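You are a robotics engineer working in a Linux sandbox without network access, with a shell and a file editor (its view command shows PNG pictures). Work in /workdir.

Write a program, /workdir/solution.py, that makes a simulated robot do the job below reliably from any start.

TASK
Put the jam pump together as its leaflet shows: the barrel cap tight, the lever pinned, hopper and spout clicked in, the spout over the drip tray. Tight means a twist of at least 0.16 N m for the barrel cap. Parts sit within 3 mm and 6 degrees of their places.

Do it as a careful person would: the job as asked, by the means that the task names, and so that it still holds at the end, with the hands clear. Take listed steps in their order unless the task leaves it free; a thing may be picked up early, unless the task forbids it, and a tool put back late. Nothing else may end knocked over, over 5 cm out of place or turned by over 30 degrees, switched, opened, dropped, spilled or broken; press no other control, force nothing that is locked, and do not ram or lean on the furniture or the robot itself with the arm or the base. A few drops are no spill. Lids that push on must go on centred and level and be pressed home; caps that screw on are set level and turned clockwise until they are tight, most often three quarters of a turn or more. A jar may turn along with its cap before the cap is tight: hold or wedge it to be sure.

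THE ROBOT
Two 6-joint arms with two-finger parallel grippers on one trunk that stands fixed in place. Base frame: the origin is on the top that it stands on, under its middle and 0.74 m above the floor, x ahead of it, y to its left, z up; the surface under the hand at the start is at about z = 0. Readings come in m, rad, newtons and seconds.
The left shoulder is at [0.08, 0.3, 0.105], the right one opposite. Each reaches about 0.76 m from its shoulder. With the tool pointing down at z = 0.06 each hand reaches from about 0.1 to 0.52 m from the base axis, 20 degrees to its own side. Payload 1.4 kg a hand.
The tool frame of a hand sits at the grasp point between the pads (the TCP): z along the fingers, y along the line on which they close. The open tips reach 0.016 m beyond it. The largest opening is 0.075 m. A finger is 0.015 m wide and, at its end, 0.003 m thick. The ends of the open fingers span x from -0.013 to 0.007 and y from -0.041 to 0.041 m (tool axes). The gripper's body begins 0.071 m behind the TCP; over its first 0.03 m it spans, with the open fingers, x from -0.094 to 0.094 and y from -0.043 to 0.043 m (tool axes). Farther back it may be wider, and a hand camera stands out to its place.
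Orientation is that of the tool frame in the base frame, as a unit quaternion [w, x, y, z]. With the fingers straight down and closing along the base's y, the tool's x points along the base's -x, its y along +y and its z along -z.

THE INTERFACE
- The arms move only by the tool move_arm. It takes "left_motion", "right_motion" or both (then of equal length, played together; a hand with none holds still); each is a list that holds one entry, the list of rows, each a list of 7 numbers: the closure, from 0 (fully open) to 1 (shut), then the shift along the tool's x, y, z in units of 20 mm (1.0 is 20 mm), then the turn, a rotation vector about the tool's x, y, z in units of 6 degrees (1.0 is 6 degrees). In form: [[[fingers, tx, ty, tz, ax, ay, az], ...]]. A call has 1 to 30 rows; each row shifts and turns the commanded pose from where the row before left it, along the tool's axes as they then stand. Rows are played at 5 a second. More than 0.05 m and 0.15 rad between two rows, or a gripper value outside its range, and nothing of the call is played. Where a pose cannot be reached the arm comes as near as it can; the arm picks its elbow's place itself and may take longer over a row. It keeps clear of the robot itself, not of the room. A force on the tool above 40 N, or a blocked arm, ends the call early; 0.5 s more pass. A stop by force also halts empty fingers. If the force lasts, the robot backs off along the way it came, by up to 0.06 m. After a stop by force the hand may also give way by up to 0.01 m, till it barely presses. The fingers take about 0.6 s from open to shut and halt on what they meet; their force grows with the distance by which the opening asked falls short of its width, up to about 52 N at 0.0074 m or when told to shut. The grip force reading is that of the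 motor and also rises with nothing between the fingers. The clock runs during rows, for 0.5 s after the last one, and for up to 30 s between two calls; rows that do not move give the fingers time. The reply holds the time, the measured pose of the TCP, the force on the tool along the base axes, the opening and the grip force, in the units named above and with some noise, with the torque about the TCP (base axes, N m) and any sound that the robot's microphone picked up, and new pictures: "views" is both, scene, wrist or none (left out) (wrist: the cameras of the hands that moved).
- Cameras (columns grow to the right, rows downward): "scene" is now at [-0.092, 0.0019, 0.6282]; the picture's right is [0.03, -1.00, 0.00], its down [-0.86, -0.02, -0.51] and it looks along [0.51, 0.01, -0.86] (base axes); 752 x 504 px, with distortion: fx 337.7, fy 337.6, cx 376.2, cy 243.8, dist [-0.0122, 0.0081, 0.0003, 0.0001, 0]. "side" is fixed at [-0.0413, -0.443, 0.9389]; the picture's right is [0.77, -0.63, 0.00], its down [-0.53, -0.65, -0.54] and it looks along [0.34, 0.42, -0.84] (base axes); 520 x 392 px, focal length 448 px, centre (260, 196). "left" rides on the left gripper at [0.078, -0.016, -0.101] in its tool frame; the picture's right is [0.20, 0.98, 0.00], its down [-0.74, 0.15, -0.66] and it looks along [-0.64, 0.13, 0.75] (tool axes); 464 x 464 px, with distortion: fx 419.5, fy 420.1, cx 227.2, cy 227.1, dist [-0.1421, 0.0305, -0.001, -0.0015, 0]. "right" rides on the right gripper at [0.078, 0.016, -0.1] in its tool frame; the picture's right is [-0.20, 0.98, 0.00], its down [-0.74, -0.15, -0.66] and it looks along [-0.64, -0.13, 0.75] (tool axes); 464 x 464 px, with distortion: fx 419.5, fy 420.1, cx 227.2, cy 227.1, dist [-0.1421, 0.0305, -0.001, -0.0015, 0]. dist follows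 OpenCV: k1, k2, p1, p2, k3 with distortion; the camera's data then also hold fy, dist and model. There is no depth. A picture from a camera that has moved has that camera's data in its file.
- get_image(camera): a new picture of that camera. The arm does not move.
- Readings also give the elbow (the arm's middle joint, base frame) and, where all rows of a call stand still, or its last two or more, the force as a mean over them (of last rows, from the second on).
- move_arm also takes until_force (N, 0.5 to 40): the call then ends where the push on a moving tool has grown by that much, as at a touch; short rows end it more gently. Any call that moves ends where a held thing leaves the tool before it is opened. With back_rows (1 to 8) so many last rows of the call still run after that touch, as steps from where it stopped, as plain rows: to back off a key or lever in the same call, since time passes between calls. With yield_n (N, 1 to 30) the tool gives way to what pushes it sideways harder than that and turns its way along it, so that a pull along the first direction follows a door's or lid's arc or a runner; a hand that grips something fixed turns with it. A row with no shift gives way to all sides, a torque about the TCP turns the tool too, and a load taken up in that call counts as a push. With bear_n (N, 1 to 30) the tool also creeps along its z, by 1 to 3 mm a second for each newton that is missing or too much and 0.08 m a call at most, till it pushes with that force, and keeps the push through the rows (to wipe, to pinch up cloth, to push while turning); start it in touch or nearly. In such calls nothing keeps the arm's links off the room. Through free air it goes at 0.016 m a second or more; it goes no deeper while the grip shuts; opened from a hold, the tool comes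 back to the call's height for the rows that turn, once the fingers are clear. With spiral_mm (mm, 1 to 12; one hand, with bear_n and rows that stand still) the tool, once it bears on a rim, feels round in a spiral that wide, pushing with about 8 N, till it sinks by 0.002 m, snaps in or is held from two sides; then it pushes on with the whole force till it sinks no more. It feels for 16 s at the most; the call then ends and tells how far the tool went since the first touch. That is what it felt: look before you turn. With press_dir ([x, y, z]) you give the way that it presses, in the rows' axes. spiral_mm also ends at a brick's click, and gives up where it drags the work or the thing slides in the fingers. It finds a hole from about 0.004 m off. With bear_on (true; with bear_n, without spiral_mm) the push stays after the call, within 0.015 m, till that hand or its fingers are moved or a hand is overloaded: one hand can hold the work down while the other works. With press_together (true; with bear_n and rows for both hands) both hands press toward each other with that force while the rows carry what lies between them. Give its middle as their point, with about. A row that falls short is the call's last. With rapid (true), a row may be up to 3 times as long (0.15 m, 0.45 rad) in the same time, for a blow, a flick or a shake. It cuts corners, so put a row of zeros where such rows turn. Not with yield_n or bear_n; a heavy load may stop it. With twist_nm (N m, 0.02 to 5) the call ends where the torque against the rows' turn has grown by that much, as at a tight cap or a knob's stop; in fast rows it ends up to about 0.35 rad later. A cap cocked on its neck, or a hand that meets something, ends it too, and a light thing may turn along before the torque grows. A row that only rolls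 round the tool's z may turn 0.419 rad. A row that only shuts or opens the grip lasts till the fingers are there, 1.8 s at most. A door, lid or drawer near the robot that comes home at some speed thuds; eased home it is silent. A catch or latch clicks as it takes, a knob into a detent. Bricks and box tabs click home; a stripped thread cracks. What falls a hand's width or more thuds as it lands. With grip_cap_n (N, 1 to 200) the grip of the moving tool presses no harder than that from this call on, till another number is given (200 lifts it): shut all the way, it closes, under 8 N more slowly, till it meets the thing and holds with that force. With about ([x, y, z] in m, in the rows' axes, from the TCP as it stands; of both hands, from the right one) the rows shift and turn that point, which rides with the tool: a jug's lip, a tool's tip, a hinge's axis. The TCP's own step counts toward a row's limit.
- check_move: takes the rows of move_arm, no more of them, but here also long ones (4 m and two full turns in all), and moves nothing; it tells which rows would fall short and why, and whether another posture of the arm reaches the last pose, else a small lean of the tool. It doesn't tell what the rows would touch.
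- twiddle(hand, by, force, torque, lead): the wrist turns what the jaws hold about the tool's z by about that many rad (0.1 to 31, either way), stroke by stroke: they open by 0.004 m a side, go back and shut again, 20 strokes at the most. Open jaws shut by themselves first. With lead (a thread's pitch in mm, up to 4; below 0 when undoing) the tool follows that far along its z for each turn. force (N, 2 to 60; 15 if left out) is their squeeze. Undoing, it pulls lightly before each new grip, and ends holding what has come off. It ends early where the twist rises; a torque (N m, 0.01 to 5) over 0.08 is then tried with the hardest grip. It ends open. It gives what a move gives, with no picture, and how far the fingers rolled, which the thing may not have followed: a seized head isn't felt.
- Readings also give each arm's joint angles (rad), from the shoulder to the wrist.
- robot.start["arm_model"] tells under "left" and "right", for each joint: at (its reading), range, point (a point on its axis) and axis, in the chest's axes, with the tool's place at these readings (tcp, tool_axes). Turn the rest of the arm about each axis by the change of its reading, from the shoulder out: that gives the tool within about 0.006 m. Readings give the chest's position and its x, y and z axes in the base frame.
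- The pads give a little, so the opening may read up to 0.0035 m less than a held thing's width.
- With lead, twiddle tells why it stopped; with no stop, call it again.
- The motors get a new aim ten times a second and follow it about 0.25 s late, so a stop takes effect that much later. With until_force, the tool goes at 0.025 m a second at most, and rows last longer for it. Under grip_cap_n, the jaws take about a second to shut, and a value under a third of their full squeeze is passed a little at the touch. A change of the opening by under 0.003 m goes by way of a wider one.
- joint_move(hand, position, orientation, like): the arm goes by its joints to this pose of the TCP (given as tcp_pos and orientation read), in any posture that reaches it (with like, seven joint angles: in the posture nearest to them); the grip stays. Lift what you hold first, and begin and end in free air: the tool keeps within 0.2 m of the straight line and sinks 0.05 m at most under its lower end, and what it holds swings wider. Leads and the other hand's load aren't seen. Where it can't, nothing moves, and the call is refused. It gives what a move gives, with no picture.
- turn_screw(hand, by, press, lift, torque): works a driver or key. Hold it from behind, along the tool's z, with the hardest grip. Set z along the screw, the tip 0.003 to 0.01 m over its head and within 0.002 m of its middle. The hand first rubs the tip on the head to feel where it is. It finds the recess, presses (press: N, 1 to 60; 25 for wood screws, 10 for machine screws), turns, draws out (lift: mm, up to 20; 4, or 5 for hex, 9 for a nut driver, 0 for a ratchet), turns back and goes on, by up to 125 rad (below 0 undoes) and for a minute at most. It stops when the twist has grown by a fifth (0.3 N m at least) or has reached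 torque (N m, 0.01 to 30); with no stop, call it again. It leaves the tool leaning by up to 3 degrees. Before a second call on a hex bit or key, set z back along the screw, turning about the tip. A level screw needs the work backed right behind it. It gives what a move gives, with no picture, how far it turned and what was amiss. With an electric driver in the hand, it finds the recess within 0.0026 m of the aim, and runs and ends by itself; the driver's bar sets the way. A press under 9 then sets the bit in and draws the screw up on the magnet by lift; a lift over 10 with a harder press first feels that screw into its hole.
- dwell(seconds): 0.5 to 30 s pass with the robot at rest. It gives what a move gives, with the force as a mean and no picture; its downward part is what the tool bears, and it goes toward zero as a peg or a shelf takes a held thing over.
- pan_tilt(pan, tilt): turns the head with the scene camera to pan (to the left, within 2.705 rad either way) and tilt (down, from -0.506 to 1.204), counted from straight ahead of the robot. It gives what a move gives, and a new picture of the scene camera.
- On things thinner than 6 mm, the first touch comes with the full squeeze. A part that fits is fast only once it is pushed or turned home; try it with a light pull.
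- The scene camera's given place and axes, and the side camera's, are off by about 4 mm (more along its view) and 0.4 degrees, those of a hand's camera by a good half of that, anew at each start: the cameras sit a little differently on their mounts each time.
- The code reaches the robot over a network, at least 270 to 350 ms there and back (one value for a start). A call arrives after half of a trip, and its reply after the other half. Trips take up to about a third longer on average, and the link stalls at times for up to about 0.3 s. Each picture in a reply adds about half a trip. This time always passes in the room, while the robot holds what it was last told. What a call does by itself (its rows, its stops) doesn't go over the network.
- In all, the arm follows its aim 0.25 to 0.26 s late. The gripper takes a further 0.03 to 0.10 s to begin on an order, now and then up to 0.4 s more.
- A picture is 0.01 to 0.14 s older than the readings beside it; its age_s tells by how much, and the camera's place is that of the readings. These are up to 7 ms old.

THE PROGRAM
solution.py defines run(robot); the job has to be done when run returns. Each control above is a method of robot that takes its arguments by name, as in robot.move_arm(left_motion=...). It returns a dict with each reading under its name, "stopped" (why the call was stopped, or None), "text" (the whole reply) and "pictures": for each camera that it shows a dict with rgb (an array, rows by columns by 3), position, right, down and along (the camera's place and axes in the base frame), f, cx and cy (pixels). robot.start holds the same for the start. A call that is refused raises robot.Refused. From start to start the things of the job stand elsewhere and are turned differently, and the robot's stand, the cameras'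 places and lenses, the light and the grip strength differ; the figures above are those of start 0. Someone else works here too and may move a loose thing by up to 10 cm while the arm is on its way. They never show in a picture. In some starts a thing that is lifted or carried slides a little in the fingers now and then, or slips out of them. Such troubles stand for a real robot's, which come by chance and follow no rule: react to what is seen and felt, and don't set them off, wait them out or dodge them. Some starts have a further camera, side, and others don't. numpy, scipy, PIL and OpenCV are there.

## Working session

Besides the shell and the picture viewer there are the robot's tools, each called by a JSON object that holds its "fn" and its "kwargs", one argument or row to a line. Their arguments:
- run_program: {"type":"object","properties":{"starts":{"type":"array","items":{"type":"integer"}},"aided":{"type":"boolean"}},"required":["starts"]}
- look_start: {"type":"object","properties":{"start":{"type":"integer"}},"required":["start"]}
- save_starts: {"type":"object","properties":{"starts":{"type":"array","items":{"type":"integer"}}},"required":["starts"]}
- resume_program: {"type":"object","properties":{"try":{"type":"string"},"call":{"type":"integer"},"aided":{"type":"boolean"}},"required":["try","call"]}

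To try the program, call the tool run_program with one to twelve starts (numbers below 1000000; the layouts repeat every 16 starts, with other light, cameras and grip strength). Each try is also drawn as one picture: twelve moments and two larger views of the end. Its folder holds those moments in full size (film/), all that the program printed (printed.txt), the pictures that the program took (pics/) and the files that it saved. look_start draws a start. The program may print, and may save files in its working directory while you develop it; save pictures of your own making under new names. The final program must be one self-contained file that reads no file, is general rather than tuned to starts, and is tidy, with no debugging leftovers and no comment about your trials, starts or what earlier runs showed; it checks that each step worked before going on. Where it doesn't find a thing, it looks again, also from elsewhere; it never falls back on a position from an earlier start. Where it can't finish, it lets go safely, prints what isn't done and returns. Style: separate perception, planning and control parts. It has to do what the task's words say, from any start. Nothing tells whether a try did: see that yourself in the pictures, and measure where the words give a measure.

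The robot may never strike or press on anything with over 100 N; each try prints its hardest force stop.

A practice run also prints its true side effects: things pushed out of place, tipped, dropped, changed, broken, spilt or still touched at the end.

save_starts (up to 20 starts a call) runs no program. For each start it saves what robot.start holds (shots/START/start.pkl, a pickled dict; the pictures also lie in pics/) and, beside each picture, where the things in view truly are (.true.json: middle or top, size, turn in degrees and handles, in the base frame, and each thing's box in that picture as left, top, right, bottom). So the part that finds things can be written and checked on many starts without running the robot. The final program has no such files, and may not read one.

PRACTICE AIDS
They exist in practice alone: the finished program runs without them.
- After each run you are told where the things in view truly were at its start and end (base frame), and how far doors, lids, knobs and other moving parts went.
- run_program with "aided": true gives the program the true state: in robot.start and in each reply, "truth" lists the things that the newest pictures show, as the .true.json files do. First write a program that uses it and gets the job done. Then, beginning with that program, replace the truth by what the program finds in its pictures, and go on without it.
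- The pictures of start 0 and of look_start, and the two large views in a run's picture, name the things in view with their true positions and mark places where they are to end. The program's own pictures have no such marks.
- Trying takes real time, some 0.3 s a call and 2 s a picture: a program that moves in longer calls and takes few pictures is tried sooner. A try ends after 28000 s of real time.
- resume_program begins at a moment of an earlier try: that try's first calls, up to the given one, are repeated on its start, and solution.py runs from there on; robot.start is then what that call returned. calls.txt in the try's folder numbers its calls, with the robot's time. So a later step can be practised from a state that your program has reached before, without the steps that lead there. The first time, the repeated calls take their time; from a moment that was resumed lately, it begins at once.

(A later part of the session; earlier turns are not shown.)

{"fn": "run_program", "kwargs": {
  "starts": [48,49,52,53,55,57,59,62],
  "aided": true
}}

```text
start 48: the program ran to its end; ended at 2180 s after 788 calls; force stops 0; side effects: none; picture: runs/019_start48/film.png
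truly, at the start (base frame, m): jam pump base middle [0.371, 0.003, 0.083], turned -85.0 degrees; drip tray middle [0.195, 0.117, 0.009], turned -170.0 degrees; valve ball middle [0.475, 0.181, 0.008], turned -167.0 degrees; valve cage middle [0.21, 0.344, 0.015], turned 125.0 degrees; pump piston middle [0.183, 0.005, 0.04], turned -113.0 degrees; pump lever middle [0.462, -0.309, 0.009], turned 100.0 degrees; hinge pin middle [0.274, -0.15, 0.01], turned -84.0 degrees; hopper lid middle [0.386, 0.327, 0.017], turned -109.0 degrees; barrel cap middle [0.253, -0.271, 0.009], turned 104.0 degrees; filling spout middle [0.123, 0.206, 0.021], turned -39.0 degrees; jam hopper middle [0.348, 0.186, 0.052], turned -81.0 degrees; sliding lid middle [0.364, 0.446, 0.014], turned -90.0 degrees; sliding lid middle [0.264, 0.446, 0.014], turned -90.0 degrees; sliding lid middle [0.264, 0.542, 0.014], turned -90.0 degrees; leaflet middle [0.629, 0.02, 0.133], turned -90.0 degrees; frozen cocoa dough roll middle [0.245, 0.665, 0.024], turned 50.0 degrees
truly, at the end (base frame, m): jam pump base middle [0.371, 0.003, 0.083], turned -85.0 degrees; drip tray middle [0.308, 0.011, 0.02], turned -85.0 degrees; valve ball middle [0.419, 0.06, 0.068], turned -132.0 degrees; valve cage middle [0.42, 0.06, 0.093], turned 145.0 degrees; pump piston middle [0.38, -0.048, 0.1], turned -138.0 degrees; pump lever middle [0.384, -0.046, 0.149], turned -86.0 degrees; hinge pin middle [0.455, -0.051, 0.149], turned 7.0 degrees; hopper lid middle [0.386, 0.327, 0.017], turned -109.0 degrees; barrel cap middle [0.38, -0.048, 0.108], turned 165.0 degrees; filling spout middle [0.365, 0.04, 0.093], turned 178.0 degrees; jam hopper middle [0.348, 0.186, 0.052], turned -81.0 degrees
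Trying again: the spout slipped out of the right hand.
Trying again: the right arm was stopped: stopped in row 1 (right hand): the held thing left the tool; the commanded pose is now the measured one.
Trying again: the spout is not where it was.
Trying again: the spout is not where it was.
Trying again: the spout is not where it was.
Trying again: the spout is not where it was.
Trying again: the spout is not where it was.
Trying again: the spout is not where it was.
Stopped, because the spout is not where it was. Not done: spout, hopper, lid.

start 49: the program ran to its end; ended at 1211 s after 636 calls; force stops 0; side effects: none; picture: runs/019_start49/film.png
truly, at the start (base frame, m): jam pump base middle [0.319, 0.053, 0.083], turned -84.0 degrees; drip tray middle [0.127, -0.05, 0.009], turned 101.0 degrees; valve ball middle [0.075, 0.047, 0.008], turned 90.0 degrees; valve cage middle [0.216, 0.415, 0.015], turned 14.0 degrees; pump piston middle [0.306, -0.161, 0.04], turned -83.0 degrees; pump lever middle [0.319, -0.263, 0.009], turned 59.0 degrees; hinge pin middle [0.206, -0.184, 0.01], turned -100.0 degrees; hopper lid middle [0.363, 0.381, 0.017], turned 173.0 degrees; barrel cap middle [0.382, -0.162, 0.009], turned 166.0 degrees; filling spout middle [0.289, 0.268, 0.021], turned -2.0 degrees; jam hopper middle [0.381, 0.231, 0.052], turned -96.0 degrees; sliding lid middle [0.314, 0.496, 0.014], turned -90.0 degrees; sliding lid middle [0.214, 0.496, 0.014], turned -90.0 degrees; leaflet middle [0.565, 0.015, 0.133], turned -87.0 degrees; sliding lid middle [0.314, 0.592, 0.014], turned -90.0 degrees; sliding lid middle [0.214, 0.592, 0.014], turned -90.0 degrees
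truly, at the end (base frame, m): jam pump base middle [0.319, 0.053, 0.083], turned -84.0 degrees; drip tray middle [0.255, 0.06, 0.02], turned 96.0 degrees; valve ball middle [0.367, 0.11, 0.068], turned 175.0 degrees; valve cage middle [0.367, 0.11, 0.093], turned -100.0 degrees; pump piston middle [0.33, 0.002, 0.1], turned -173.0 degrees; pump lever middle [0.334, 0.002, 0.149], turned -84.0 degrees; hinge pin middle [0.406, -0.004, 0.149], turned 25.0 degrees; hopper lid middle [0.367, 0.11, 0.192], turned 120.0 degrees; barrel cap middle [0.329, 0.002, 0.108], turned -162.0 degrees; filling spout middle [0.282, 0.062, 0.083], turned -83.0 degrees; jam hopper middle [0.367, 0.111, 0.13], turned -118.0 degrees
Trying again: the piston slipped out of the right hand.
The jam pump is put together.

start 52: the program ran to its end; ended at 1454 s after 789 calls; force stops 0; side effects: none; picture: runs/019_start52/film.png
truly, at the start (base frame, m): jam pump base middle [0.36, 0.02, 0.083], turned -90.0 degrees; drip tray middle [0.103, -0.054, 0.009], turned -92.0 degrees; valve ball middle [0.212, 0.084, 0.008], turned 40.0 degrees; valve cage middle [0.225, 0.342, 0.015], turned 75.0 degrees; pump piston middle [0.358, -0.135, 0.04], turned -102.0 degrees; pump lever middle [0.487, -0.081, 0.009], turned -1.0 degrees; hinge pin middle [0.195, -0.186, 0.01], turned -119.0 degrees; hopper lid middle [0.381, 0.331, 0.017], turned -164.0 degrees; barrel cap middle [0.38, -0.262, 0.009], turned 63.0 degrees; filling spout middle [0.15, 0.168, 0.021], turned 139.0 degrees; jam hopper middle [0.462, 0.187, 0.052], turned 171.0 degrees; sliding lid middle [0.364, 0.446, 0.014], turned -90.0 degrees; sliding lid middle [0.264, 0.446, 0.014], turned -90.0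 degrees; sliding lid middle [0.364, 0.542, 0.014], turned -90.0 degrees; sliding lid middle [0.264, 0.542, 0.014], turned -90.0 degrees; leaflet middle [0.629, 0.02, 0.133], turned -90.0 degrees
truly, at the end (base frame, m): jam pump base middle [0.36, 0.02, 0.083], turned -90.0 degrees; drip tray middle [0.298, 0.033, 0.02], turned -90.0 degrees; valve ball middle [0.414, 0.072, 0.068], turned -23.0 degrees; valve cage middle [0.414, 0.072, 0.093], turned -14.0 degrees; pump piston middle [0.365, -0.032, 0.1], turned -87.0 degrees; pump lever middle [0.369, -0.032, 0.149], turned -90.0 degrees; hinge pin middle [0.441, -0.041, 0.149], turned -178.0 degrees; hopper lid middle [0.413, 0.072, 0.192], turned 166.0 degrees; barrel cap middle [0.365, -0.032, 0.108], turned 95.0 degrees; filling spout middle [0.324, 0.034, 0.083], turned -90.0 degrees; jam hopper middle [0.414, 0.072, 0.13], turned 156.0 degrees
Trying again: the tray is not where it was.
Trying again: the tray is not home.
Trying again: the pin sticks on its way in.
Trying again: the pin sticks on its way in.
Trying again: the pin sticks on its way in.
Trying again: the pin is not where it was.
The jam pump is put together.

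start 53: the program ran to its end; ended at 1263 s after 693 calls; force stops 0; side effects: none; picture: runs/019_start53/film.png
truly, at the start (base frame, m): jam pump base middle [0.391, -0.074, 0.083], turned -99.0 degrees; drip tray middle [0.194, -0.133, 0.009], turned -123.0 degrees; valve ball middle [0.18, 0.213, 0.008], turned -154.0 degrees; valve cage middle [0.432, 0.319, 0.015], turned 171.0 degrees; pump piston middle [0.16, -0.033, 0.04], turned 21.0 degrees; pump lever middle [0.455, -0.319, 0.009], turned 13.0 degrees; hinge pin middle [0.253, -0.252, 0.01], turned -128.0 degrees; hopper lid middle [0.179, 0.114, 0.017], turned 113.0 degrees; barrel cap middle [0.373, -0.298, 0.009], turned 170.0 degrees; filling spout middle [0.528, 0.196, 0.021], turned 70.0 degrees; jam hopper middle [0.399, 0.155, 0.052], turned 93.0 degrees; sliding lid middle [0.364, 0.346, 0.014], turned -90.0 degrees; sliding lid middle [0.264, 0.346, 0.014], turned -90.0 degrees; sliding lid middle [0.364, 0.442, 0.014], turned -90.0 degrees; sliding lid middle [0.264, 0.442, 0.014], turned -90.0 degrees; leaflet middle [0.622, -0.095, 0.133], turned -90.0 degrees
truly, at the end (base frame, m): jam pump base middle [0.391, -0.074, 0.083], turned -99.0 degrees; drip tray middle [0.331, -0.051, 0.02], turned -100.0 degrees; valve ball middle [0.452, -0.03, 0.068], turned 163.0 degrees; valve cage middle [0.453, -0.031, 0.093], turned 132.0 degrees; pump piston middle [0.388, -0.126, 0.1], turned -32.0 degrees; pump lever middle [0.392, -0.127, 0.149], turned -98.0 degrees; hinge pin middle [0.46, -0.164, 0.148], turned 1.0 degrees; hopper lid middle [0.453, -0.032, 0.192], turned 75.0 degrees; barrel cap middle [0.388, -0.126, 0.108], turned -167.0 degrees; filling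 spout middle [0.358, -0.054, 0.083], turned -100.0 degrees; jam hopper middle [0.453, -0.031, 0.13], turned 52.0 degrees; sliding lid middle [0.264, 0.346, 0.014], turned -90.0 degrees; sliding lid middle [0.364, 0.346, 0.014], turned -90.0 degrees
The jam pump is put together.

start 55: the program ran to its end; ended at 1295 s after 662 calls; force stops 0; side effects: none; picture: runs/019_start55/film.png
truly, at the start (base frame, m): jam pump base middle [0.36, 0.02, 0.083], turned -90.0 degrees; drip tray middle [0.18, 0.039, 0.009], turned 103.0 degrees; valve ball middle [0.369, 0.309, 0.008], turned 92.0 degrees; valve cage middle [0.493, 0.105, 0.015], turned -10.0 degrees; pump piston middle [0.119, -0.096, 0.04], turned -150.0 degrees; pump lever middle [0.419, -0.23, 0.009], turned -154.0 degrees; hinge pin middle [0.31, -0.201, 0.01], turned -80.0 degrees; hopper lid middle [0.179, 0.279, 0.017], turned -99.0 degrees; barrel cap middle [0.17, -0.219, 0.009], turned -39.0 degrees; filling spout middle [0.494, 0.225, 0.021], turned 173.0 degrees; jam hopper middle [0.415, 0.197, 0.052], turned -88.0 degrees; sliding lid middle [0.364, 0.446, 0.014], turned -90.0 degrees; sliding lid middle [0.264, 0.446, 0.014], turned -90.0 degrees; sliding lid middle [0.364, 0.542, 0.014], turned -90.0 degrees; sliding lid middle [0.264, 0.542, 0.014], turned -90.0 degrees; leaflet middle [0.628, 0.042, 0.133], turned -90.0 degrees
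truly, at the end (base frame, m): jam pump base middle [0.36, 0.02, 0.083], turned -90.0 degrees; drip tray middle [0.296, 0.033, 0.02], turned 90.0 degrees; valve cage middle [0.414, 0.072, 0.093], turned -25.0 degrees; pump piston middle [0.365, -0.032, 0.1], turned -107.0 degrees; pump lever middle [0.37, -0.032, 0.149], turned -90.0 degrees; hinge pin middle [0.44, -0.041, 0.149], turned 14.0 degrees; hopper lid middle [0.414, 0.072, 0.192], turned 123.0 degrees; barrel cap middle [0.365, -0.032, 0.108], turned 33.0 degrees; filling spout middle [0.324, 0.034, 0.083], turned -89.0 degrees; jam hopper middle [0.414, 0.072, 0.13], turned -121.0 degrees
The jam pump is put together.

start 57: the program ran to its end; ended at 1351 s after 723 calls; force stops 0; side effects: none; picture: runs/019_start57/film.png
truly, at the start (base frame, m): jam pump base middle [0.374, 0.041, 0.083], turned -94.0 degrees; drip tray middle [0.176, 0.184, 0.009], turned -136.0 degrees; valve ball middle [0.447, 0.419, 0.008], turned 95.0 degrees; valve cage middle [0.162, 0.306, 0.015], turned -33.0 degrees; pump piston middle [0.403, -0.25, 0.04], turned 57.0 degrees; pump lever middle [0.163, -0.116, 0.009], turned 4.0 degrees; hinge pin middle [0.257, -0.18, 0.01], turned -121.0 degrees; hopper lid middle [0.365, 0.354, 0.017], turned -88.0 degrees; barrel cap middle [0.343, -0.137, 0.009], turned -79.0 degrees; filling spout middle [0.23, 0.002, 0.021], turned 17.0 degrees; jam hopper middle [0.382, 0.226, 0.052], turned -77.0 degrees; sliding lid middle [0.364, 0.496, 0.014], turned -90.0 degrees; sliding lid middle [0.264, 0.496, 0.014], turned -90.0 degrees; leaflet middle [0.606, 0.08, 0.133], turned -94.0 degrees; sliding lid middle [0.364, 0.592, 0.014], turned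 -90.0 degrees; sliding lid middle [0.264, 0.592, 0.014], turned -90.0 degrees
truly, at the end (base frame, m): jam pump base middle [0.374, 0.041, 0.083], turned -94.0 degrees; drip tray middle [0.313, 0.059, 0.02], turned 86.0 degrees; valve cage middle [0.432, 0.089, 0.093], turned -23.0 degrees; pump piston middle [0.375, -0.012, 0.1], turned 84.0 degrees; pump lever middle [0.379, -0.015, 0.149], turned -92.0 degrees; hinge pin middle [0.449, -0.026, 0.149], turned -2.0 degrees; hopper lid middle [0.432, 0.089, 0.192], turned -137.0 degrees; barrel cap middle [0.375, -0.011, 0.108], turned -61.0 degrees; filling spout middle [0.339, 0.058, 0.083], turned -95.0 degrees; jam hopper middle [0.432, 0.089, 0.13], turned -96.0 degrees
Trying again: the cage is not home.
Trying again: the cap is not where it was.
Trying again: the spout is not home.
The jam pump is put together.

start 59: the program ran to its end; ended at 2350 s after 994 calls; force stops 0; side effects: none; picture: runs/019_start59/film.png
truly, at the start (base frame, m): jam pump base middle [0.354, -0.179, 0.083], turned -86.0 degrees; drip tray middle [0.155, -0.37, 0.009], turned 99.0 degrees; valve cage middle [0.107, 0.002, 0.015], turned 5.0 degrees; pump piston middle [0.226, -0.451, 0.04], turned -12.0 degrees; pump lever middle [0.409, -0.424, 0.009], turned 6.0 degrees; hinge pin middle [0.228, -0.359, 0.01], turned -102.0 degrees; hopper lid middle [0.387, 0.123, 0.017], turned -93.0 degrees; barrel cap middle [0.349, -0.393, 0.009], turned 86.0 degrees; filling spout middle [0.177, -0.124, 0.021], turned 153.0 degrees; jam hopper middle [0.395, -0.003, 0.052], turned -85.0 degrees; sliding lid middle [0.364, 0.342, 0.014], turned -90.0 degrees; sliding lid middle [0.364, 0.246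, 0.014], turned -90.0 degrees; sliding lid middle [0.264, 0.342, 0.014], turned -90.0 degrees; sliding lid middle [0.264, 0.246, 0.014], turned -90.0 degrees; leaflet middle [0.612, -0.182, 0.133], turned -90.0 degrees; tin carrier middle [0.419, 0.57, 0.032], turned -90.0 degrees
truly, at the end (base frame, m): jam pump base middle [0.354, -0.179, 0.083], turned -86.0 degrees; drip tray middle [0.29, -0.17, 0.02], turned -86.0 degrees; valve cage middle [0.405, -0.124, 0.093], turned -50.0 degrees; pump piston middle [0.362, -0.231, 0.1], turned 81.0 degrees; pump lever middle [0.367, -0.233, 0.149], turned -85.0 degrees; hinge pin middle [0.438, -0.235, 0.149], turned 9.0 degrees; hopper lid middle [0.405, -0.125, 0.192], turned -148.0 degrees; barrel cap middle [0.362, -0.231, 0.108], turned 105.0 degrees; filling spout middle [0.317, -0.167, 0.083], turned -89.0 degrees; jam hopper middle [0.405, -0.124, 0.13], turned -96.0 degrees; sliding lid middle [0.264, 0.342, 0.014], turned -90.0 degrees; sliding lid middle [0.364, 0.342, 0.014], turned -90.0 degrees; sliding lid middle [0.264, 0.246, 0.014], turned -90.0 degrees; sliding lid middle [0.364, 0.246, 0.014], turned -90.0 degrees; frozen cocoa dough roll middle [0.245, 0.465, 0.024], turned 50.0 degrees
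Trying again: the tray is not where it was.
Trying again: the tray is not where it was.
Trying again: the tray is not where it was.
Trying again: the piston is not home.
Trying again: the spout is not home.
Trying again: the hopper is not home.
The jam pump is put together.

start 62: the program ran to its end; ended at 1712 s after 785 calls; force stops 0; side effects: none; picture: runs/019_start62/film.png
truly, at the start (base frame, m): jam pump base middle [0.351, 0.024, 0.083], turned -83.0 degrees; drip tray middle [0.138, -0.083, 0.009], turned -66.0 degrees; valve ball middle [0.349, 0.389, 0.008], turned 81.0 degrees; valve cage middle [0.536, 0.297, 0.015], turned 19.0 degrees; pump piston middle [0.363, -0.127, 0.04], turned 170.0 degrees; pump lever middle [0.489, 0.007, 0.009], turned -180.0 degrees; hinge pin middle [0.331, -0.217, 0.01], turned -75.0 degrees; hopper lid middle [0.127, 0.119, 0.017], turned 115.0 degrees; barrel cap middle [0.424, -0.301, 0.009], turned 53.0 degrees; filling spout middle [0.232, 0.256, 0.021], turned -73.0 degrees; jam hopper middle [0.393, 0.219, 0.052], turned 179.0 degrees; sliding lid middle [0.364, 0.446, 0.014], turned -90.0 degrees; sliding lid middle [0.264, 0.446, 0.014], turned -90.0 degrees; sliding lid middle [0.364, 0.542, 0.014], turned -90.0 degrees; sliding lid middle [0.264, 0.542, 0.014], turned -90.0 degrees; leaflet middle [0.614, 0.009, 0.133], turned -90.0 degrees
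truly, at the end (base frame, m): jam pump base middle [0.351, 0.024, 0.083], turned -83.0 degrees; drip tray middle [0.286, 0.031, 0.02], turned -83.0 degrees; valve ball middle [0.397, 0.082, 0.068], turned 28.0 degrees; valve cage middle [0.398, 0.083, 0.093], turned -7.0 degrees; pump piston middle [0.362, -0.026, 0.1], turned 177.0 degrees; pump lever middle [0.367, -0.026, 0.149], turned -83.0 degrees; hinge pin middle [0.437, -0.027, 0.149], turned 9.0 degrees; hopper lid middle [0.398, 0.083, 0.192], turned 123.0 degrees; barrel cap middle [0.362, -0.027, 0.108], turned 91.0 degrees; filling spout middle [0.314, 0.033, 0.083], turned -80.0 degrees; jam hopper middle [0.398, 0.083, 0.13], turned 168.0 degrees; sliding lid middle [0.264, 0.446, 0.014], turned -90.0 degrees; sliding lid middle [0.364, 0.447, 0.014], turned -90.0 degrees
Trying again: the cage slipped out of the left hand.
Trying again: the cage is not home.
Trying again: the cage is not home.
Trying again: the cage is not where it was.
Trying again: the hopper is not where it was.
Trying again: the hopper is not where it was.
The jam pump is put together.
```

```bash
cd /workdir && python dev/sum.py 019 | cut -c1-600
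```

```text
== 019_start48

 45 tray: 1.10r . True [-0.2 1. 0.7] T [1.2 0.4 0.8] tilt 0 yaw 0 
 80 ball: 0.64l True [-24. 0. 0.] T [-1.5 0.3 0. ] tilt 2 
 112 cage: 1.43l . True [0.7 0.8 2.3] T [-0.5 0.2 0.5] tilt 0 
 146 piston: 1.58r . True [0. 0.2 0.2] T [0.2 0.4 0. ] tilt 0 
 191 cap: 1.52r . True [-6.9 1.1 0.5] T [-0.8 0.5 0. ] tilt 0 
 324 lever: 1.37r/rest . 1.26r . . True [1.4 0.5 1.9] T [-1.9 2.2 0.1] tilt 0 yaw -1 
 404 pin: 0.90r . True [1.2 1.1 2.4] T [-1.7 0.4 -0. ] tilt 92 yaw 92 
 456 spout: 0.63r/rest [470 the spout slipped out of the right hand] <470 lose spout [0.104, 0.19, 0.01] 83> {472 stopped in row 1 (right hand): the held thing left} [472 the right arm was stopped: stopped in row 1 (right hand): the held thi] False [1.8 6. 5.9] T [-214.7 190.3 -73.4] tilt 90 yaw 0 1.35l [523 the spout is not where it was] <523 lose spout [0.105, 0.185, 0.008] 90> False [-0.6 5.2 14.6] T [-214.7 190.3 -73.4] tilt 90 yaw 0 0.97l [575 the spout is not where it was] <575 lose spout [0.105, 0.185, 0.008] 90> False [-1.3 16.8 8.2] T [-214.7 190.3 -73.4] tilt 90 yaw 0 1.34l [623 the 
 788 END  ['spout', 'hopper', 'lid'
== 019_start49

 40 tray: 1.11r . True [-0.1 0.7 0.4] T [0.4 0.6 0.8] tilt 0 yaw -180 
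 86 ball: 0.77l True [-24. 0. 0.] T [-0.6 -0.6 0. ] tilt 22 
 120 cage: 1.44l . True [0.2 1. 2.2] T [-0.6 -0.6 0.5] tilt 0 
 163 piston: 1.58r {176 heard: thud | stopped in row 7 (right hand): the h} [176 the piston slipped out of the right hand] <176 lose piston [0.418, -0.074, 0.012] 93> 1.41r/pinch 1.43l/meet 1.58l . True [0.2 1.3 0.7] T [0.3 0.2 0. ] tilt 0 
 251 cap: 1.60r . True [-5.7 0.7 0.6] T [-0.7 0.3 0. ] tilt 0 
 382 lever: 1.39r/rest . 1.26r . . True [0.6 0.6 0.8] T [-1. -0.2 0.1] tilt 0 yaw 0 
 471 pin: 0.87r . True [2.4 0.8 2.5] T [-0.1 -4.2 -0. ] tilt 93 yaw 107 
 524 spout: 0.69l . True [-1.4 0.5 1. ] T [-1.4 -1.4 1.6] tilt 0 yaw 1 
 560 hopper: 1.59l . True [-0.2 0.2 0. ] T [-0.5 0.4 0. ] tilt 0 
 595 lid: 1.58l . True [-0.2 0.3 0.2] T [-0.6 -0.6 0.7] tilt 0 
 636 END  [
== 019_start52

 49 tray: 1.07l [54 the tray is not where it was] <54 lose tray [0.116, -0.136, 0.009] 0> 1.09l . False [2.6 3.6 6.1] T [-2.7 -0.1 2.7] tilt 7 yaw 0 [101 the tray is not home] 1.11r . . True [2.1 1.8 1.6] T [ 1.3 -0.1 0.8] tilt 0 yaw 0 
 140 ball: 0.71l True [-24. 0. 0.] T [-0.3 -0.3 0. ] tilt 151 
 164 cage: 1.45l . True [0.1 2.1 1.8] T [-0.3 -0.3 0.5] tilt 0 
 197 piston: 1.58r . True [1.4 0.4 1. ] T [-0.3 0.1 0. ] tilt 0 
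 244 cap: 1.59r . True [-6.5 0.3 0.7] T [-0.3 0.1 0. ] tilt 0 
 380 lever: 0.96r . . True [-0.7 1.6 1.9] T [-1.6 0.1 0.1] tilt 0 yaw -1 
 440 pin: 1.04l/rest . 0.92r . [514 the pin sticks on its way in] 1.36r . [538 the pin sticks on its way in] 1.36r . [567 the pin sticks on its way in] 1.36r . None [-2.9 13.6 1.5] T [ -48.7 -70.4 -139. ] tilt 90 yaw -147 [614 the pin is not where it was] <614 lose pin [0.392, -0.112, 0.01] 90> 0.92r . True [3.3 1.1 1.9] T [-0.7 0.6 -0. ] tilt 92 yaw -89 
 675 spout: 1.27l . True [-1.5 0.7 0.3] T [-1.6 -0.2 1.6] tilt 0 yaw 0 
 718 hopper: 1.58l . True [-0.4 0.3 0.3] T [-0.3 -0.3 0. ] tilt 0 
 749 lid: 1.56l . True [-0.6 1.2 0.2] T [-1.3 -0.3 0.7] tilt 0 
 789 END  [
== 019_start53

 57 tray: 1.10l . True [0.3 1.6 0.6] T [0.4 0.2 0.8] tilt 0 yaw -1 
 92 ball: 0.57r True [-24. 0. 0.] T [-0.9 0.7 0. ] tilt 106 
 116 cage: 1.45l . True [0.8 2.1 2.3] T [ 0.2 -0.1 0.5] tilt 0 
 157 piston: 1.58r . True [-0.5 0.7 0.3] T [-0.1 0.3 0. ] tilt 0 
 202 cap: 1.60r . True [-6.4 0.4 0.7] T [-0.1 0.3 0. ] tilt 0 
 330 lever: 1.31r/rest . 1.49r . . True [0.4 0.6 0.8] T [-0.3 0.1 0.1] tilt 0 yaw 0 
 421 pin: 0.69r . . True [0.7 1.9 1.2] T [ 1.5 -16.5 -1. ] tilt 94 yaw 102 
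 486 spout: 0.40l/rest . . 0.80l/rest {545 heard: pop} . 0.73r {584 heard: pop} . True [-1. 0.3 0.7] T [-1.3 0.4 1.6] tilt 0 yaw -1 
 609 hopper: 1.50r . True [-0.4 1. 0.1] T [ 0.2 -0.1 0. ] tilt 0 
 649 lid: 1.47r . True [-0.2 1.1 0.4] T [ 0.4 -1.1 0.7] tilt 0 
 693 END  [
== 019_start55

 63 tray: 1.12r . True [-0.3 0.6 0.4] T [-0.7 -0.1 0.8] tilt 0 yaw -180 
 107 ball: 0.71l True [-24. 0. 0.] T [ 0.7 -0.3 0. ] tilt 115 
 135 cage: 0.84l . True [0.9 1.2 1.8] T [-0.3 -0.3 0.5] tilt 0 
 173 piston: 1.56l . . True [0.5 1. 0.7] T [-0.3 0.1 0. ] tilt 0 
 249 cap: 1.48l . . True [-6.4 0.2 0.6] T [-0.3 0.1 0. ] tilt 0 
 395 lever: 1.43r . . True [0.4 1.9 3.6] T [-0.6 0.1 0.1] tilt 0 yaw 0 
 449 pin: 0.88r . True [1.2 0.6 1.8] T [-0.7 0.6 -0. ] tilt 92 yaw 104 
 497 spout: 1.71l(hopper)/rest . 0.80l . True [-0.7 0.2 0.4] T [-1.6 -0.2 1.6] tilt 0 yaw 1 
 563 hopper: 1.58l . True [-0.2 0.3 0.3] T [-0.3 -0.3 0. ] tilt 0 
 592 lid: 1.18l/rest . 1.57l . True [-0.2 0.2 0.4] T [-0.3 -0.3 0.7] tilt 0 
 662 END  [
== 019_start57

 49 tray: 1.06l . True [-0.2 0.9 0.7] T [1.2 0.6 0.8] tilt 0 yaw -180 
 84 ball: 0.64l True [-24. 0. 0.] T [-0.8 -0.4 0. ] tilt 93 
 108 cage: 0.89l/rest . 1.45l . False [-2. 3.7 7.6] T [ 0.2 -0.4 0.5] tilt 0 [188 the cage is not home] 0.15r . True [-1. 0.5 2.9] T [ 0.2 -0.4 0.5] tilt 0 
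 211 piston: 1.58r . True [-0.4 0.8 0.4] T [-0.7 0.3 0. ] tilt 0 
 264 cap: 1.60r [269 the cap is not where it was] <269 lose cap [0.422, -0.129, 0.009] 0> 1.60r . True [-6.3 0.4 0.3] T [-0.7 0.3 0. ] tilt 0 
 425 lever: 0.89r . . True [0.5 1. 2.6] T [-1.7 -3.4 0.1] tilt 0 yaw 2 
 485 pin: 0.68r . True [0.9 1.3 3.4] T [-1.2 -0.1 -0. ] tilt 92 yaw 93 
 535 spout: 0.94r . {576 heard: pop} True [-0.2 0.8 1.2] T [-1.6 -0.7 2.6] tilt 0 yaw 0 [577 the spout is not home] 1.51l . True [-1.4 1. 0.3] T [-1.7 0.3 1.6] tilt 0 yaw -1 
 617 hopper: 1.58l . True [0.4 0.1 0.1] T [ 0.2 -0.4 0. ] tilt 0 
 651 lid: 1.56l . . True [-0.1 0.5 0.1] T [ 0.2 -0.4 0.7] tilt 0 
 723 END  [
== 019_start59

 94 tray: False [0.1 7.8 4.3] T [-148.5 -189.8 -10.2] tilt 0 yaw -175 1.14r [148 the tray is not where it was] <148 lose tray [0.155, -0.37, 0.009] 0> False [2.1 2.5 1.2] T [-148.5 -189.8 -10.2] tilt 0 yaw -175 1.14r [200 the tray is not where it was] <200 lose tray [0.155, -0.37, 0.009] 0> False [-2.3 6.7 1.9] T [-148.5 -189.8 -10.2] tilt 0 yaw -175 0.87r [259 the tray is not where it was] <259 lose tray [0.155, -0.37, 0.009] 0> 0.92r . True [0.5 1.3 1.4] T [0.1 0.3 0.8] tilt 0 yaw 0 
 325 ball: 0.37l True [-24. 0. 0.] T [ 0.4 -1. 0. ] tilt 85 
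 353 cage: 1.45r . True [-0.7 0.5 2.2] T [ 0.4 -1. 0.5] tilt 0 
 398 piston: 1.50r . . False [3.2 5.8 1.4] T [ 0.1 -0.4 0. ] tilt 0 [465 the piston is not home] 1.57r . True [1. 1.8 2.7] T [-0.9 -0.3 0. ] tilt 0 
 492 cap: 1.60r . True [-6.2 0.4 0.4] T [-0.9 -0.3 0. ] tilt 0 
 638 lever: 1.33r/rest . 1.42r . . True [1.6 1.3 1.6] T [-1.4 -2.7 0.1] tilt 0 yaw 1 
 719 pin: 0.82r . . . True [0.7 0.6 1. ] T [-0.8 -0.2 -0. ] tilt 92 yaw 96 
 792 spout: 0.59l . False [-2. 0.8 6. ] T [-0.9 -2.7 1.6] tilt 0 yaw 5 [842 the spout is not home] 1.47r {855 heard: pop} . True [-0.5 1.4 3.7] T [-1.7 0.4 1.6] tilt 0 yaw -3 
 881 hopper: 1.59r . {916 heard: pop} True [0.6 0.2 0.1] T [-0.6 -0.9 1. ] tilt 0 [917 the hopper is not home] 1.59r . True [-0.1 0.2 0.3] T [ 0.4 -1. 0. ] tilt 0 
 956 lid: 1.52r . {984 heard: pop} True [-0.4 1.2 0.2] T [ 0.3 -2. 0.7] tilt 0 
 994 END  [
== 019_start62

 52 tray: 1.10r . True [-0.2 1.6 0.3] T [-0.4 1.8 0.8] tilt 0 yaw 0 
 91 ball: 0.72l True [-24. 0. 0.] T [-1.6 -0.3 0. ] tilt 9 
 122 cage: 1.45l {138 stopped in row 4 (left hand): the held thing left } [138 the cage slipped out of the left hand] <138 lose cage [0.535, 0.262, 0.012] 117> 1.72l(hopper)/rest . 1.01l/pinch 1.01r/meet 1.45r . False [ 5.8 2.8 10.2] T [-0.5 0.5 0.5] tilt 0 [235 the cage is not home] 1.41r . False [-4.5 14.3 9.5] T [-0.5 0.5 0.5] tilt 0 [266 the cage is not home] 0.16r [271 the cage is not where it was] <271 lose cage [0.398, 0.083, 0.093] 0> True [-0.6 0.4 0.3] T [-0.5 0.5 0.5] tilt 0 
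 305 piston: 1.59r . True [0. 1.1 0. ] T [-0.5 1.1 0. ] tilt 0 
 351 cap: 1.60r . True [-6.2 0.1 0.3] T [-0.6 0.1 0. ] tilt 0 
 486 lever: 0.45l . . True [0.5 0.5 0.4] T [-0.8 0.5 0.1] tilt 0 yaw 0 
 538 pin: 0.76r . True [-1.5 2.1 2. ] T [-1.6 0.4 -0. ] tilt 92 yaw 93 
 598 spout: 0.84l . True [-0.6 0.2 2.2] T [-1.2 -0.8 1.6] tilt 0 yaw 3 
 624 hopper: 1.59l [630 the hopper is not where it was] <630 lose hopper [0.105, -0.079, 0.052] 0> False [-3.3 4.1 14.1] T [-311. -124.6 -78. ] tilt 0 1.57l [683 the hopper is not where it was] <683 lose hopper [0.105, -0.079, 0.052] 0> 1.60l . . True [1.6 1.6 0.6] T [-0.5 0.5 0. ] tilt 0 
 744 lid: 1.52l . True [-0. 0.3 0.3] T [-0.5 0.5 0.7] tilt 0 
 785 END  [
```

```bash
cd /workdir && ls -l --time-style=full-iso runs/019_*/ck_tray.pkl runs/019_*/log.txt | awk '{print $7,$9}'; for s in 49 52 53 55 57 59 62; do grep " END " runs/019_start$s/log.txt | sed 's/TRUE off//g; s/tilt 0//g' | tr -s ' ' | cut -c1-400; done; grep -h "heard" runs/019_*/log.txt | awk '{$1=""; print}' | cut -c1-80| sort | uniq -c
```

```text
15:13:22.781177314 runs/019_start48/ck_tray.pkl
15:57:03.409937818 runs/019_start48/log.txt
15:12:41.487589164 runs/019_start49/ck_tray.pkl
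15:39:46.936433958 runs/019_start49/log.txt
15:13:30.255267336 runs/019_start52/ck_tray.pkl
15:46:09.843760028 runs/019_start52/log.txt
15:13:52.869698741 runs/019_start53/ck_tray.pkl
15:40:46.959748716 runs/019_start53/log.txt
15:14:08.661388462 runs/019_start55/ck_tray.pkl
15:41:22.245817578 runs/019_start55/log.txt
15:13:36.366366809 runs/019_start57/ck_tray.pkl
15:43:51.103863655 runs/019_start57/log.txt
15:16:31.846978718 runs/019_start59/ck_tray.pkl
16:00:54.179720313 runs/019_start59/log.txt
15:13:08.320745005 runs/019_start62/ck_tray.pkl
15:49:20.899751448 runs/019_start62/log.txt
 636 END [] [' [0.4 0.6 0.8] yaw -180', ' [-0.6 -0.6 0. ] tilt 22', ' [-0.6 -0.6 0.5] ', ' [0.3 0.2 0. ] ', ' [-0.7 0.3 0. ] ', ' [-1. -0.2 0.1] yaw 0', ' [-0.1 -4.2 -0. ] tilt 93 yaw 109', ' [-1.4 -1.4 1.6] yaw 1', ' [-0.5 0.4 0. ] ', ' [-0.6 -0.6 0.7] ']
 789 END [] [' [ 1.3 -0.1 0.8] yaw 0', ' [-0.3 -0.3 0. ] tilt 151', ' [-0.3 -0.3 0.5] ', ' [-0.3 0.1 0. ] ', ' [-0.3 0.1 0. ] ', ' [-1.6 0.1 0.1] yaw 0', ' [ 0.3 0.6 -0. ] tilt 92 yaw -88', ' [-1.6 -0.2 1.6] yaw 0', ' [-0.3 -0.3 0. ] ', ' [-1.3 -0.3 0.7] ']
 693 END [] [' [0.4 0.2 0.8] yaw -1', ' [-0.9 0.7 0. ] tilt 106', ' [ 0.2 -0.1 0.5] ', ' [-0.1 0.3 0. ] ', ' [-0.1 0.3 0. ] ', ' [-1.3 -0.1 0.1] yaw 1', ' [ 1.5 -16.5 -1. ] tilt 95 yaw 100', ' [-1.3 0.4 1.6] yaw -1', ' [ 0.2 -0.1 0. ] ', ' [ 0.4 -1.1 0.7] ']
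 662 END [] [' [-0.7 -0.1 0.8] yaw -180', ' [ 0.7 -0.3 0. ] tilt 115', ' [-0.3 -0.3 0.5] ', ' [-0.3 0.1 0. ] ', ' [-0.3 0.1 0. ] ', ' [-0.6 0.1 0.1] yaw 0', ' [-0.7 0.6 -0. ] tilt 92 yaw 104', ' [-1.6 -0.2 1.6] yaw 1', ' [-0.3 -0.3 0. ] ', ' [-0.3 -0.3 0.7] ']
 723 END [] [' [1.2 0.6 0.8] yaw -180', ' [-0.8 -0.4 0. ] tilt 93', ' [ 0.2 -0.4 0.5] ', ' [-0.6 -0.7 0. ] ', ' [-0.7 0.3 0. ] ', ' [-1.7 -3.4 0.1] yaw 2', ' [-1.2 -0.1 -0. ] tilt 92 yaw 92', ' [-1.7 0.3 1.6] yaw -1', ' [ 0.2 -0.4 0. ] ', ' [ 0.2 -0.4 0.7] ']
 994 END [] [' [0.1 0.3 0.8] yaw 0', ' [ 0.4 -1. 0. ] tilt 85', ' [ 0.4 -1. 0.5] ', ' [-0.9 -0.3 0. ] ', ' [-0.9 -0.3 0. ] ', ' [-1.4 -2.7 0.1] yaw 1', ' [-0.8 -0.2 -0. ] tilt 92 yaw 95', ' [-1.7 0.4 1.6] yaw -3', ' [ 0.4 -1. 0. ] ', ' [ 0.3 -2. 0.7] ']
 785 END [] [' [-0.4 1.8 0.8] yaw 0', ' [-1.6 -0.3 0. ] tilt 9', ' [-0.5 0.5 0.5] ', ' [-0.5 1.1 0. ] ', ' [-0.6 0.1 0. ] ', ' [-0.8 0.5 0.1] yaw 0', ' [-1.6 0.4 -0. ] tilt 92 yaw 92', ' [-1.2 -0.8 1.6] yaw 3', ' [-0.5 0.5 0. ] ', ' [-0.5 0.5 0.7] ']
      6  TEXT heard: pop
     20  TEXT heard: snap
      1  TEXT heard: thud | stopped in row 7 (right hand): the held thing left the tool;
```

```bash
cd /workdir && awk '/STEP pin/{f=1} /STEP spout/{f=0} f' runs/019_start53/log.txt | grep -v "ball BAD\|piston\|cage\|misses" | cut -c1-190
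```

```text
 421 STEP pin
 422   MOVE pin 0.69 right ('53/20', array([ -0. , -16.8,  19.9])) False  0.2s
 423     route right 1 0.0s
 425      fit r pin OK  sup 0.65 n 173 sur 0.7 d [ 0.3  1.4 -0.5] [-0.  -0.  -0.6] vs truth [ 0.6 -1.3 -0.7]
 427     settle 2 calls [-1.7 -0.1  0. ] 0.21 deg sag [ 4. -6.  7. -2.  3.  8.] play [3. 2. 2. 1. 2. 1.]
 428      fit r pin OK  sup 0.68 n 170 sur 1.5 d [-0.6  0.1  0.5] [-0.  -0.   0.3] vs truth [ 0.3 -0.9 -0.6]
 428      fit r cap BAD sup 0.51 n 11 sur 0.8 d [ 1.3 -0.1 -0.1] [ 0.  -0.   0.1] vs truth [ 1.2 -0.2 -0.2]
 430     settle 2 calls [-0.4 -0.4  0.1] 0.32 deg sag [ 5. -6.  7. -5.  1.  8.] play [4. 2. 2. 1. 2. 1.]
 431     shut w 20.8 F 32.2 True
 433      fit r pin OK  sup 0.72 n 102 sur 1.5 d [ 0.3 -0.2 -0.8] [-2.9 -0.1 -0.6] vs truth [ 0.8  0.4 -1.2]
 433     route right 1 0.0s
 435      fit r pin OK  sup 0.76 n 103 sur 0.6 d [-0.   0.6 -0.3] [-0.1  0.1 -0. ] vs truth [ 2.2  1.4 -2.2]
 435      fit r base OK  sup 0.67 n 364 sur 1.8 d [-1.3  1.   0. ] [-0.1  0.2  0.1] vs truth [-1.5  2.2 -0. ]
 435      fit r cap OK  sup 0.85 n 110 sur 1.1 d [ 1.2 -0.2 -0.3] [-0.1 -0.1 -0. ] vs truth [ 1.3 -0.2 -0.2]
 435      fit r leaflet BAD None vs truth [ 1.2  0.9 -0.5]
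 438     settle 3 calls [-0.1  1.3  0.6] 0.25 deg sag [ 5. -5.  6. -6.  4.  6.] play [2. 2. 1. 1. 2. 2.]
 439      fit r pin OK  sup 0.77 n 103 sur 0.4 d [-0.  -0.1 -0.1] [-0.1 -0.   0. ] vs truth [ 2.6  0.9 -1.5]
 439      fit r base OK  sup 0.63 n 404 sur 1.5 d [-0.2  1.3 -0.6] [-0.   0.1  0. ] vs truth [-1.5  2.2 -0. ]
 439      fit r lever BAD sup 0.75 n 23 sur 1.6 d [ 1.  -0.3 -0.8] [ 0.  -0.6  0. ] vs truth [ 1.3 -0.4  1.2]
 439      fit r hopper OK  sup 0.78 n 101 sur 0.9 d [-0.1  1.9 -1.3] [-0.  0.  0.] vs truth [-0.1  0.  -0. ]
 439      fit r leaflet BAD None vs truth [ 1.2  1.  -0.5]
 440     settle 1 calls [ 0.2 -0.7 -0.1] 0.14 deg sag [ 5. -5.  7. -6.  4.  6.] play [2. 2. 1. 1. 2. 2.]
 440    push pin 91/25/-30 in hand [-8.9 -0.1 25.3] [ 115.4 -114.2  -23.3] vs truth [ 3.  -1.1 -2. ]
 441     bear F0.0 at [ 80.8 -71.9 148. ] off [ 0.1 -0.5 -1. ] rot [-0.1  0.2  0. ] Fread [-0.3 -0.2 -1.3] w 20.8 Tz 0.02
 442     bear F0.0 at [ 81.4 -68.2 149.5] off [0.7 0.7 0.5] rot [-0.  -0.1 -0.1] Fread [1.1 1.  0.8] w 20.8 Tz 0.04
 443     bear F0.0 at [ 81.1 -66.9 148.9] off [ 0.4 -1.7 -0.1] rot [-0.3 -0.  -0.6] Fread [-1.5 -0.6 -0.3] w 20.8 Tz 0.03
 444     bear F0.0 at [ 81.  -66.5 148.8] off [ 0.3 -2.6 -0.2] rot [-0.5 -0.2 -0.3] Fread [-0.6 -0.8  0.1] w 20.8 Tz 0.02
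 445     bear F2.5 at [ 80.7 -66.6 148.4] off [-0.  -3.1 -0.6] rot [-0.6  0.2 -0.6] Fread [-0.5 -4.3  0.6] w 20.8 Tz -0.01
 448      fit r pin OK  sup 0.78 n 98 sur 0.3 d [-0.  -0.1  0. ] [-0.1 -0.   0. ] vs truth [ 3.1  0.5 -2.1]
 450      fit r pin OK  sup 0.75 n 103 sur 0.3 d [0.  0.1 0.1] [ 0.1 -0.1 -0. ] vs truth [ 3.2  0.  -1.7]
 450      fit r base OK  sup 0.63 n 403 sur 1.2 d [ 0.1  0.7 -0.5] [ 0.   0.1 -0.1] vs truth [-1.5  2.2 -0. ]
 450      fit r lever BAD sup 0.79 n 21 sur 1.5 d [ 1.1 -0.1 -1.3] [-0.  -0.3  0. ] vs truth [ 1.3 -0.4  1.2]
 450      fit r hopper OK  sup 0.79 n 82 sur 0.7 d [ 0.2  2.3 -1. ] [ 0.  0. -0.] vs truth [-0.1  0.1 -0. ]
 450      fit r leaflet BAD None vs truth [ 1.2  1.  -0.5]
 452     settle 2 calls [ 0.3 -0.  -0.2] 0.17 deg sag [ 5. -5.  7. -5.  2.  4.] play [2. 2. 1. 1. 2. 2.]
 453      fit r pin OK  sup 0.75 n 102 sur 0.4 d [-0.  -0.3  0.1] [-0.2  0.  -0. ] vs truth [ 2.2 -0.6 -1.3]
 453      fit r base OK  sup 0.63 n 404 sur 1.1 d [-0.3  0.7 -0.6] [-0.   0.1 -0. ] vs truth [-1.5  2.2 -0. ]
 453      fit r lever BAD sup 0.72 n 22 sur 1.4 d [ 1.  -0.2 -0.9] [ 0.  -0.5  0. ] vs truth [ 1.3 -0.4  1.2]
 453      fit r hopper OK  sup 0.76 n 101 sur 0.8 d [ 0.1  2.3 -1.2] [-0.  0. -0.] vs truth [-0.1  0.1 -0. ]
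 453      fit r leaflet BAD None vs truth [ 1.1  1.  -0.5]
 454     settle 1 calls [0. 0. 0.] 0.16 deg sag [ 5. -5.  7. -5.  2.  4.] play [2. 2. 1. 1. 2. 2.]
 454    push pin 91/26/-30 in hand [-8.8 -0.1 25.2] [ 115.3 -114.2  -23.5] vs truth [ 2.9 -0.4 -0.9]
 455     bear F0.0 at [ 81.3 -69.4 149.1] off [0.6 0.4 0.1] rot [ 0.  -0.1 -0.2] Fread [-3.3 -1.3 -1.8] w 20.8 Tz 0.00
 456     bear F0.0 at [ 80.5 -65.6 148.2] off [-0.2  0.8 -0.8] rot [-0.2  0.2 -0.2] Fread [-0.5 -1.2 -0.6] w 20.8 Tz -0.01
 457     bear F0.0 at [ 81.3 -62.4 147.3] off [ 0.6  0.1 -1.7] rot [-0.5 -0.  -0.5] Fread [-0.6 -0.7 -1.7] w 20.8 Tz -0.03
 458     bear F0.0 at [ 81.1 -54.7 147.3] off [ 0.4 -0.2 -1.7] rot [-0.5  0.1 -0.4] Fread [-0.9 -2.  -1.5] w 20.8 Tz 0.01
 459     bear F0.0 at [ 80.6 -45.2 147.2] off [-0.1  1.5 -1.8] rot [-0.4  0.4 -0.1] Fread [-0.6 -0.2 -1.9] w 20.8 Tz -0.02
 460     bear F0.0 at [ 80.5 -43.6 147.9] off [-0.2 -1.5 -1.1] rot [-0.5  0.3 -0.3] Fread [2.8 0.9 1.1] w 20.8 Tz -0.04
 461     bear F0.0 at [ 80.7 -42.7 147.2] off [-0.  -2.  -1.8] rot [-0.5  0.1 -0.3] Fread [ 1.   0.1 -0.2] w 20.8 Tz -0.04
 462     bear F0.0 at [ 80.7 -40.8 147.2] off [ 0.  -1.2 -1.8] rot [-0.6  0.2 -0.3] Fread [-0.4 -1.4 -1.3] w 20.8 Tz -0.05
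 463     bear F0.0 at [ 80.8 -38.7 147.2] off [ 0.1 -0.9 -1.8] rot [-0.6  0.2 -0.2] Fread [-2.1 -0.3 -1.9] w 20.8 Tz 0.04
 464     bear F0.0 at [ 80.6 -38.3 147.2] off [-0.1 -2.6 -1.8] rot [-0.6  0.2 -0.4] Fread [-0.2 -1.2 -2.2] w 20.8 Tz -0.01
 465     bear F2.5 at [ 80.6 -34.6 147.1] off [-0.1  0.8 -1.9] rot [-0.3  0.   0.1] Fread [ 0.1 -3.6 -1. ] w 20.8 Tz -0.02
 466     bear F2.5 at [ 80.7 -34.5 147.1] off [-0.  -2.9 -1.9] rot [-0.6  0.3 -0.6] Fread [ 2.1 -4.  -0.3] w 20.8 Tz -0.02
 467     bear F5.0 at [ 80.3 -34.8 146.7] off [-0.4 -3.3 -2.3] rot [-0.9  0.3 -0.6] Fread [-1.  -7.3 -4.3] w 20.8 Tz -0.04
 468     bear F7.5 at [ 80.  -35.3 146.4] off [-0.7 -3.6 -2.6] rot [-0.8  0.3 -0.7] Fread [ 0.8 -8.9 -0.7] w 20.8 Tz -0.03
 469     bear F10.5 at [ 80.  -36.  146.4] off [-0.7 -3.7 -2.6] rot [-0.8  0.4 -0.7] Fread [ -0.1 -12.1  -0.7] w 20.8 Tz -0.09
 470     bear F14.7 at [ 79.4 -36.6 145.9] off [-1.3 -3.5 -3.1] rot [-0.7  0.5 -0.7] Fread [ -3.2 -16.3  -0.3] w 20.8 Tz -0.22
 471     bear F16.0 at [ 79.2 -36.9 145.8] off [-1.5 -3.3 -3.2] rot [-0.9  0.5 -0.8] Fread [ -2.6 -17.5  -2.3] w 20.8 Tz -0.12
 475      fit r pin OK  sup 0.73 n 59 sur 0.7 d [-0.1 -0.6  0.5] [0.1 0.  0. ] vs truth [ 2.2 -0.5 -1.2]
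 475    inserted pin short 0.5 [0.135, 0.163]
 481      fit r base OK  sup 0.63 n 374 sur 1.5 d [-0.4 -0.5  0.1] [-0.2  0.1 -0.1] vs truth [-1.4  2.2 -0. ]
 481      fit r pin BAD sup 0.53 n 104 sur 3.2 d [ 2.5 -3.5 -3.7] [ 1.  -2.  -0.5] vs truth [ 0.6 16.5 -0.2]
 481     route right 1 0.0s
 483      fit r base OK  sup 0.70 n 656 sur 0.9 d [-0.3  0.2 -0.4] [ 0.1 -0.1  0.1] vs truth [-1.4  2.2 -0. ]
 483      fit r pin BAD sup 0.51 n 113 sur 4.0 d [ 0.3  1.5 -1.5] [ 0.5 -8.3  5.3] vs truth [ 0.6 16.5 -0.2]
 483      fit r lid BAD sup 0.57 n 103 sur 2.1 d [-2.6  2.2 -2.8] [-0.   0.   0.1] vs truth [-0.4 -0.7 -0.8]
 483      fit r leaflet BAD None vs truth [ 1.1  0.9 -0.5]
 483      fit r pin BAD sup 0.55 n 114 sur 4.1 d [ 0.7  1.7 -1.7] [  0.7 -10.    5.6] vs truth [ 0.6 16.5 -0.2]
 483     route right 1 0.0s
 486      fit r base OK  sup 0.86 n 323 sur 0.7 d [0.4 0.3 0.5] [ 0.1 -0.1  0. ] vs truth [-1.4  2.2 -0. ]
 486      fit r lever OK  sup 0.92 n 228 sur 1.6 d [-1.1  0.2  0.1] [-0.4 -0.1  0.1] vs truth [ 2.3 -0.3  0.7]
 486      fit r pin BAD sup 0.58 n 124 sur 1.5 d [-1.3 -0.4  0.8] [-0.9  3.8 -0. ] vs truth [ 0.6 16.5 -0.2]
 486      fit r leaflet BAD sup 0.93 n 24 sur 1.6 d [-3.  -0.5  1. ] [-0.1  0.1  0.4] vs truth [ 1.1  1.  -0.5]
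 486      fit r pin OK  sup 0.57 n 124 sur 1.3 d [-1.3 -0.4  0.8] [-0.8  3.9 -0.2] vs truth [ 0.2 16.2 -0.3]
 486   INSPECT pin True [0.7 1.9 1.2] TRUE off [  1.5 -16.5  -1. ] tilt 94 yaw 102
 486 CHECKPOINT spout cpu 59
```

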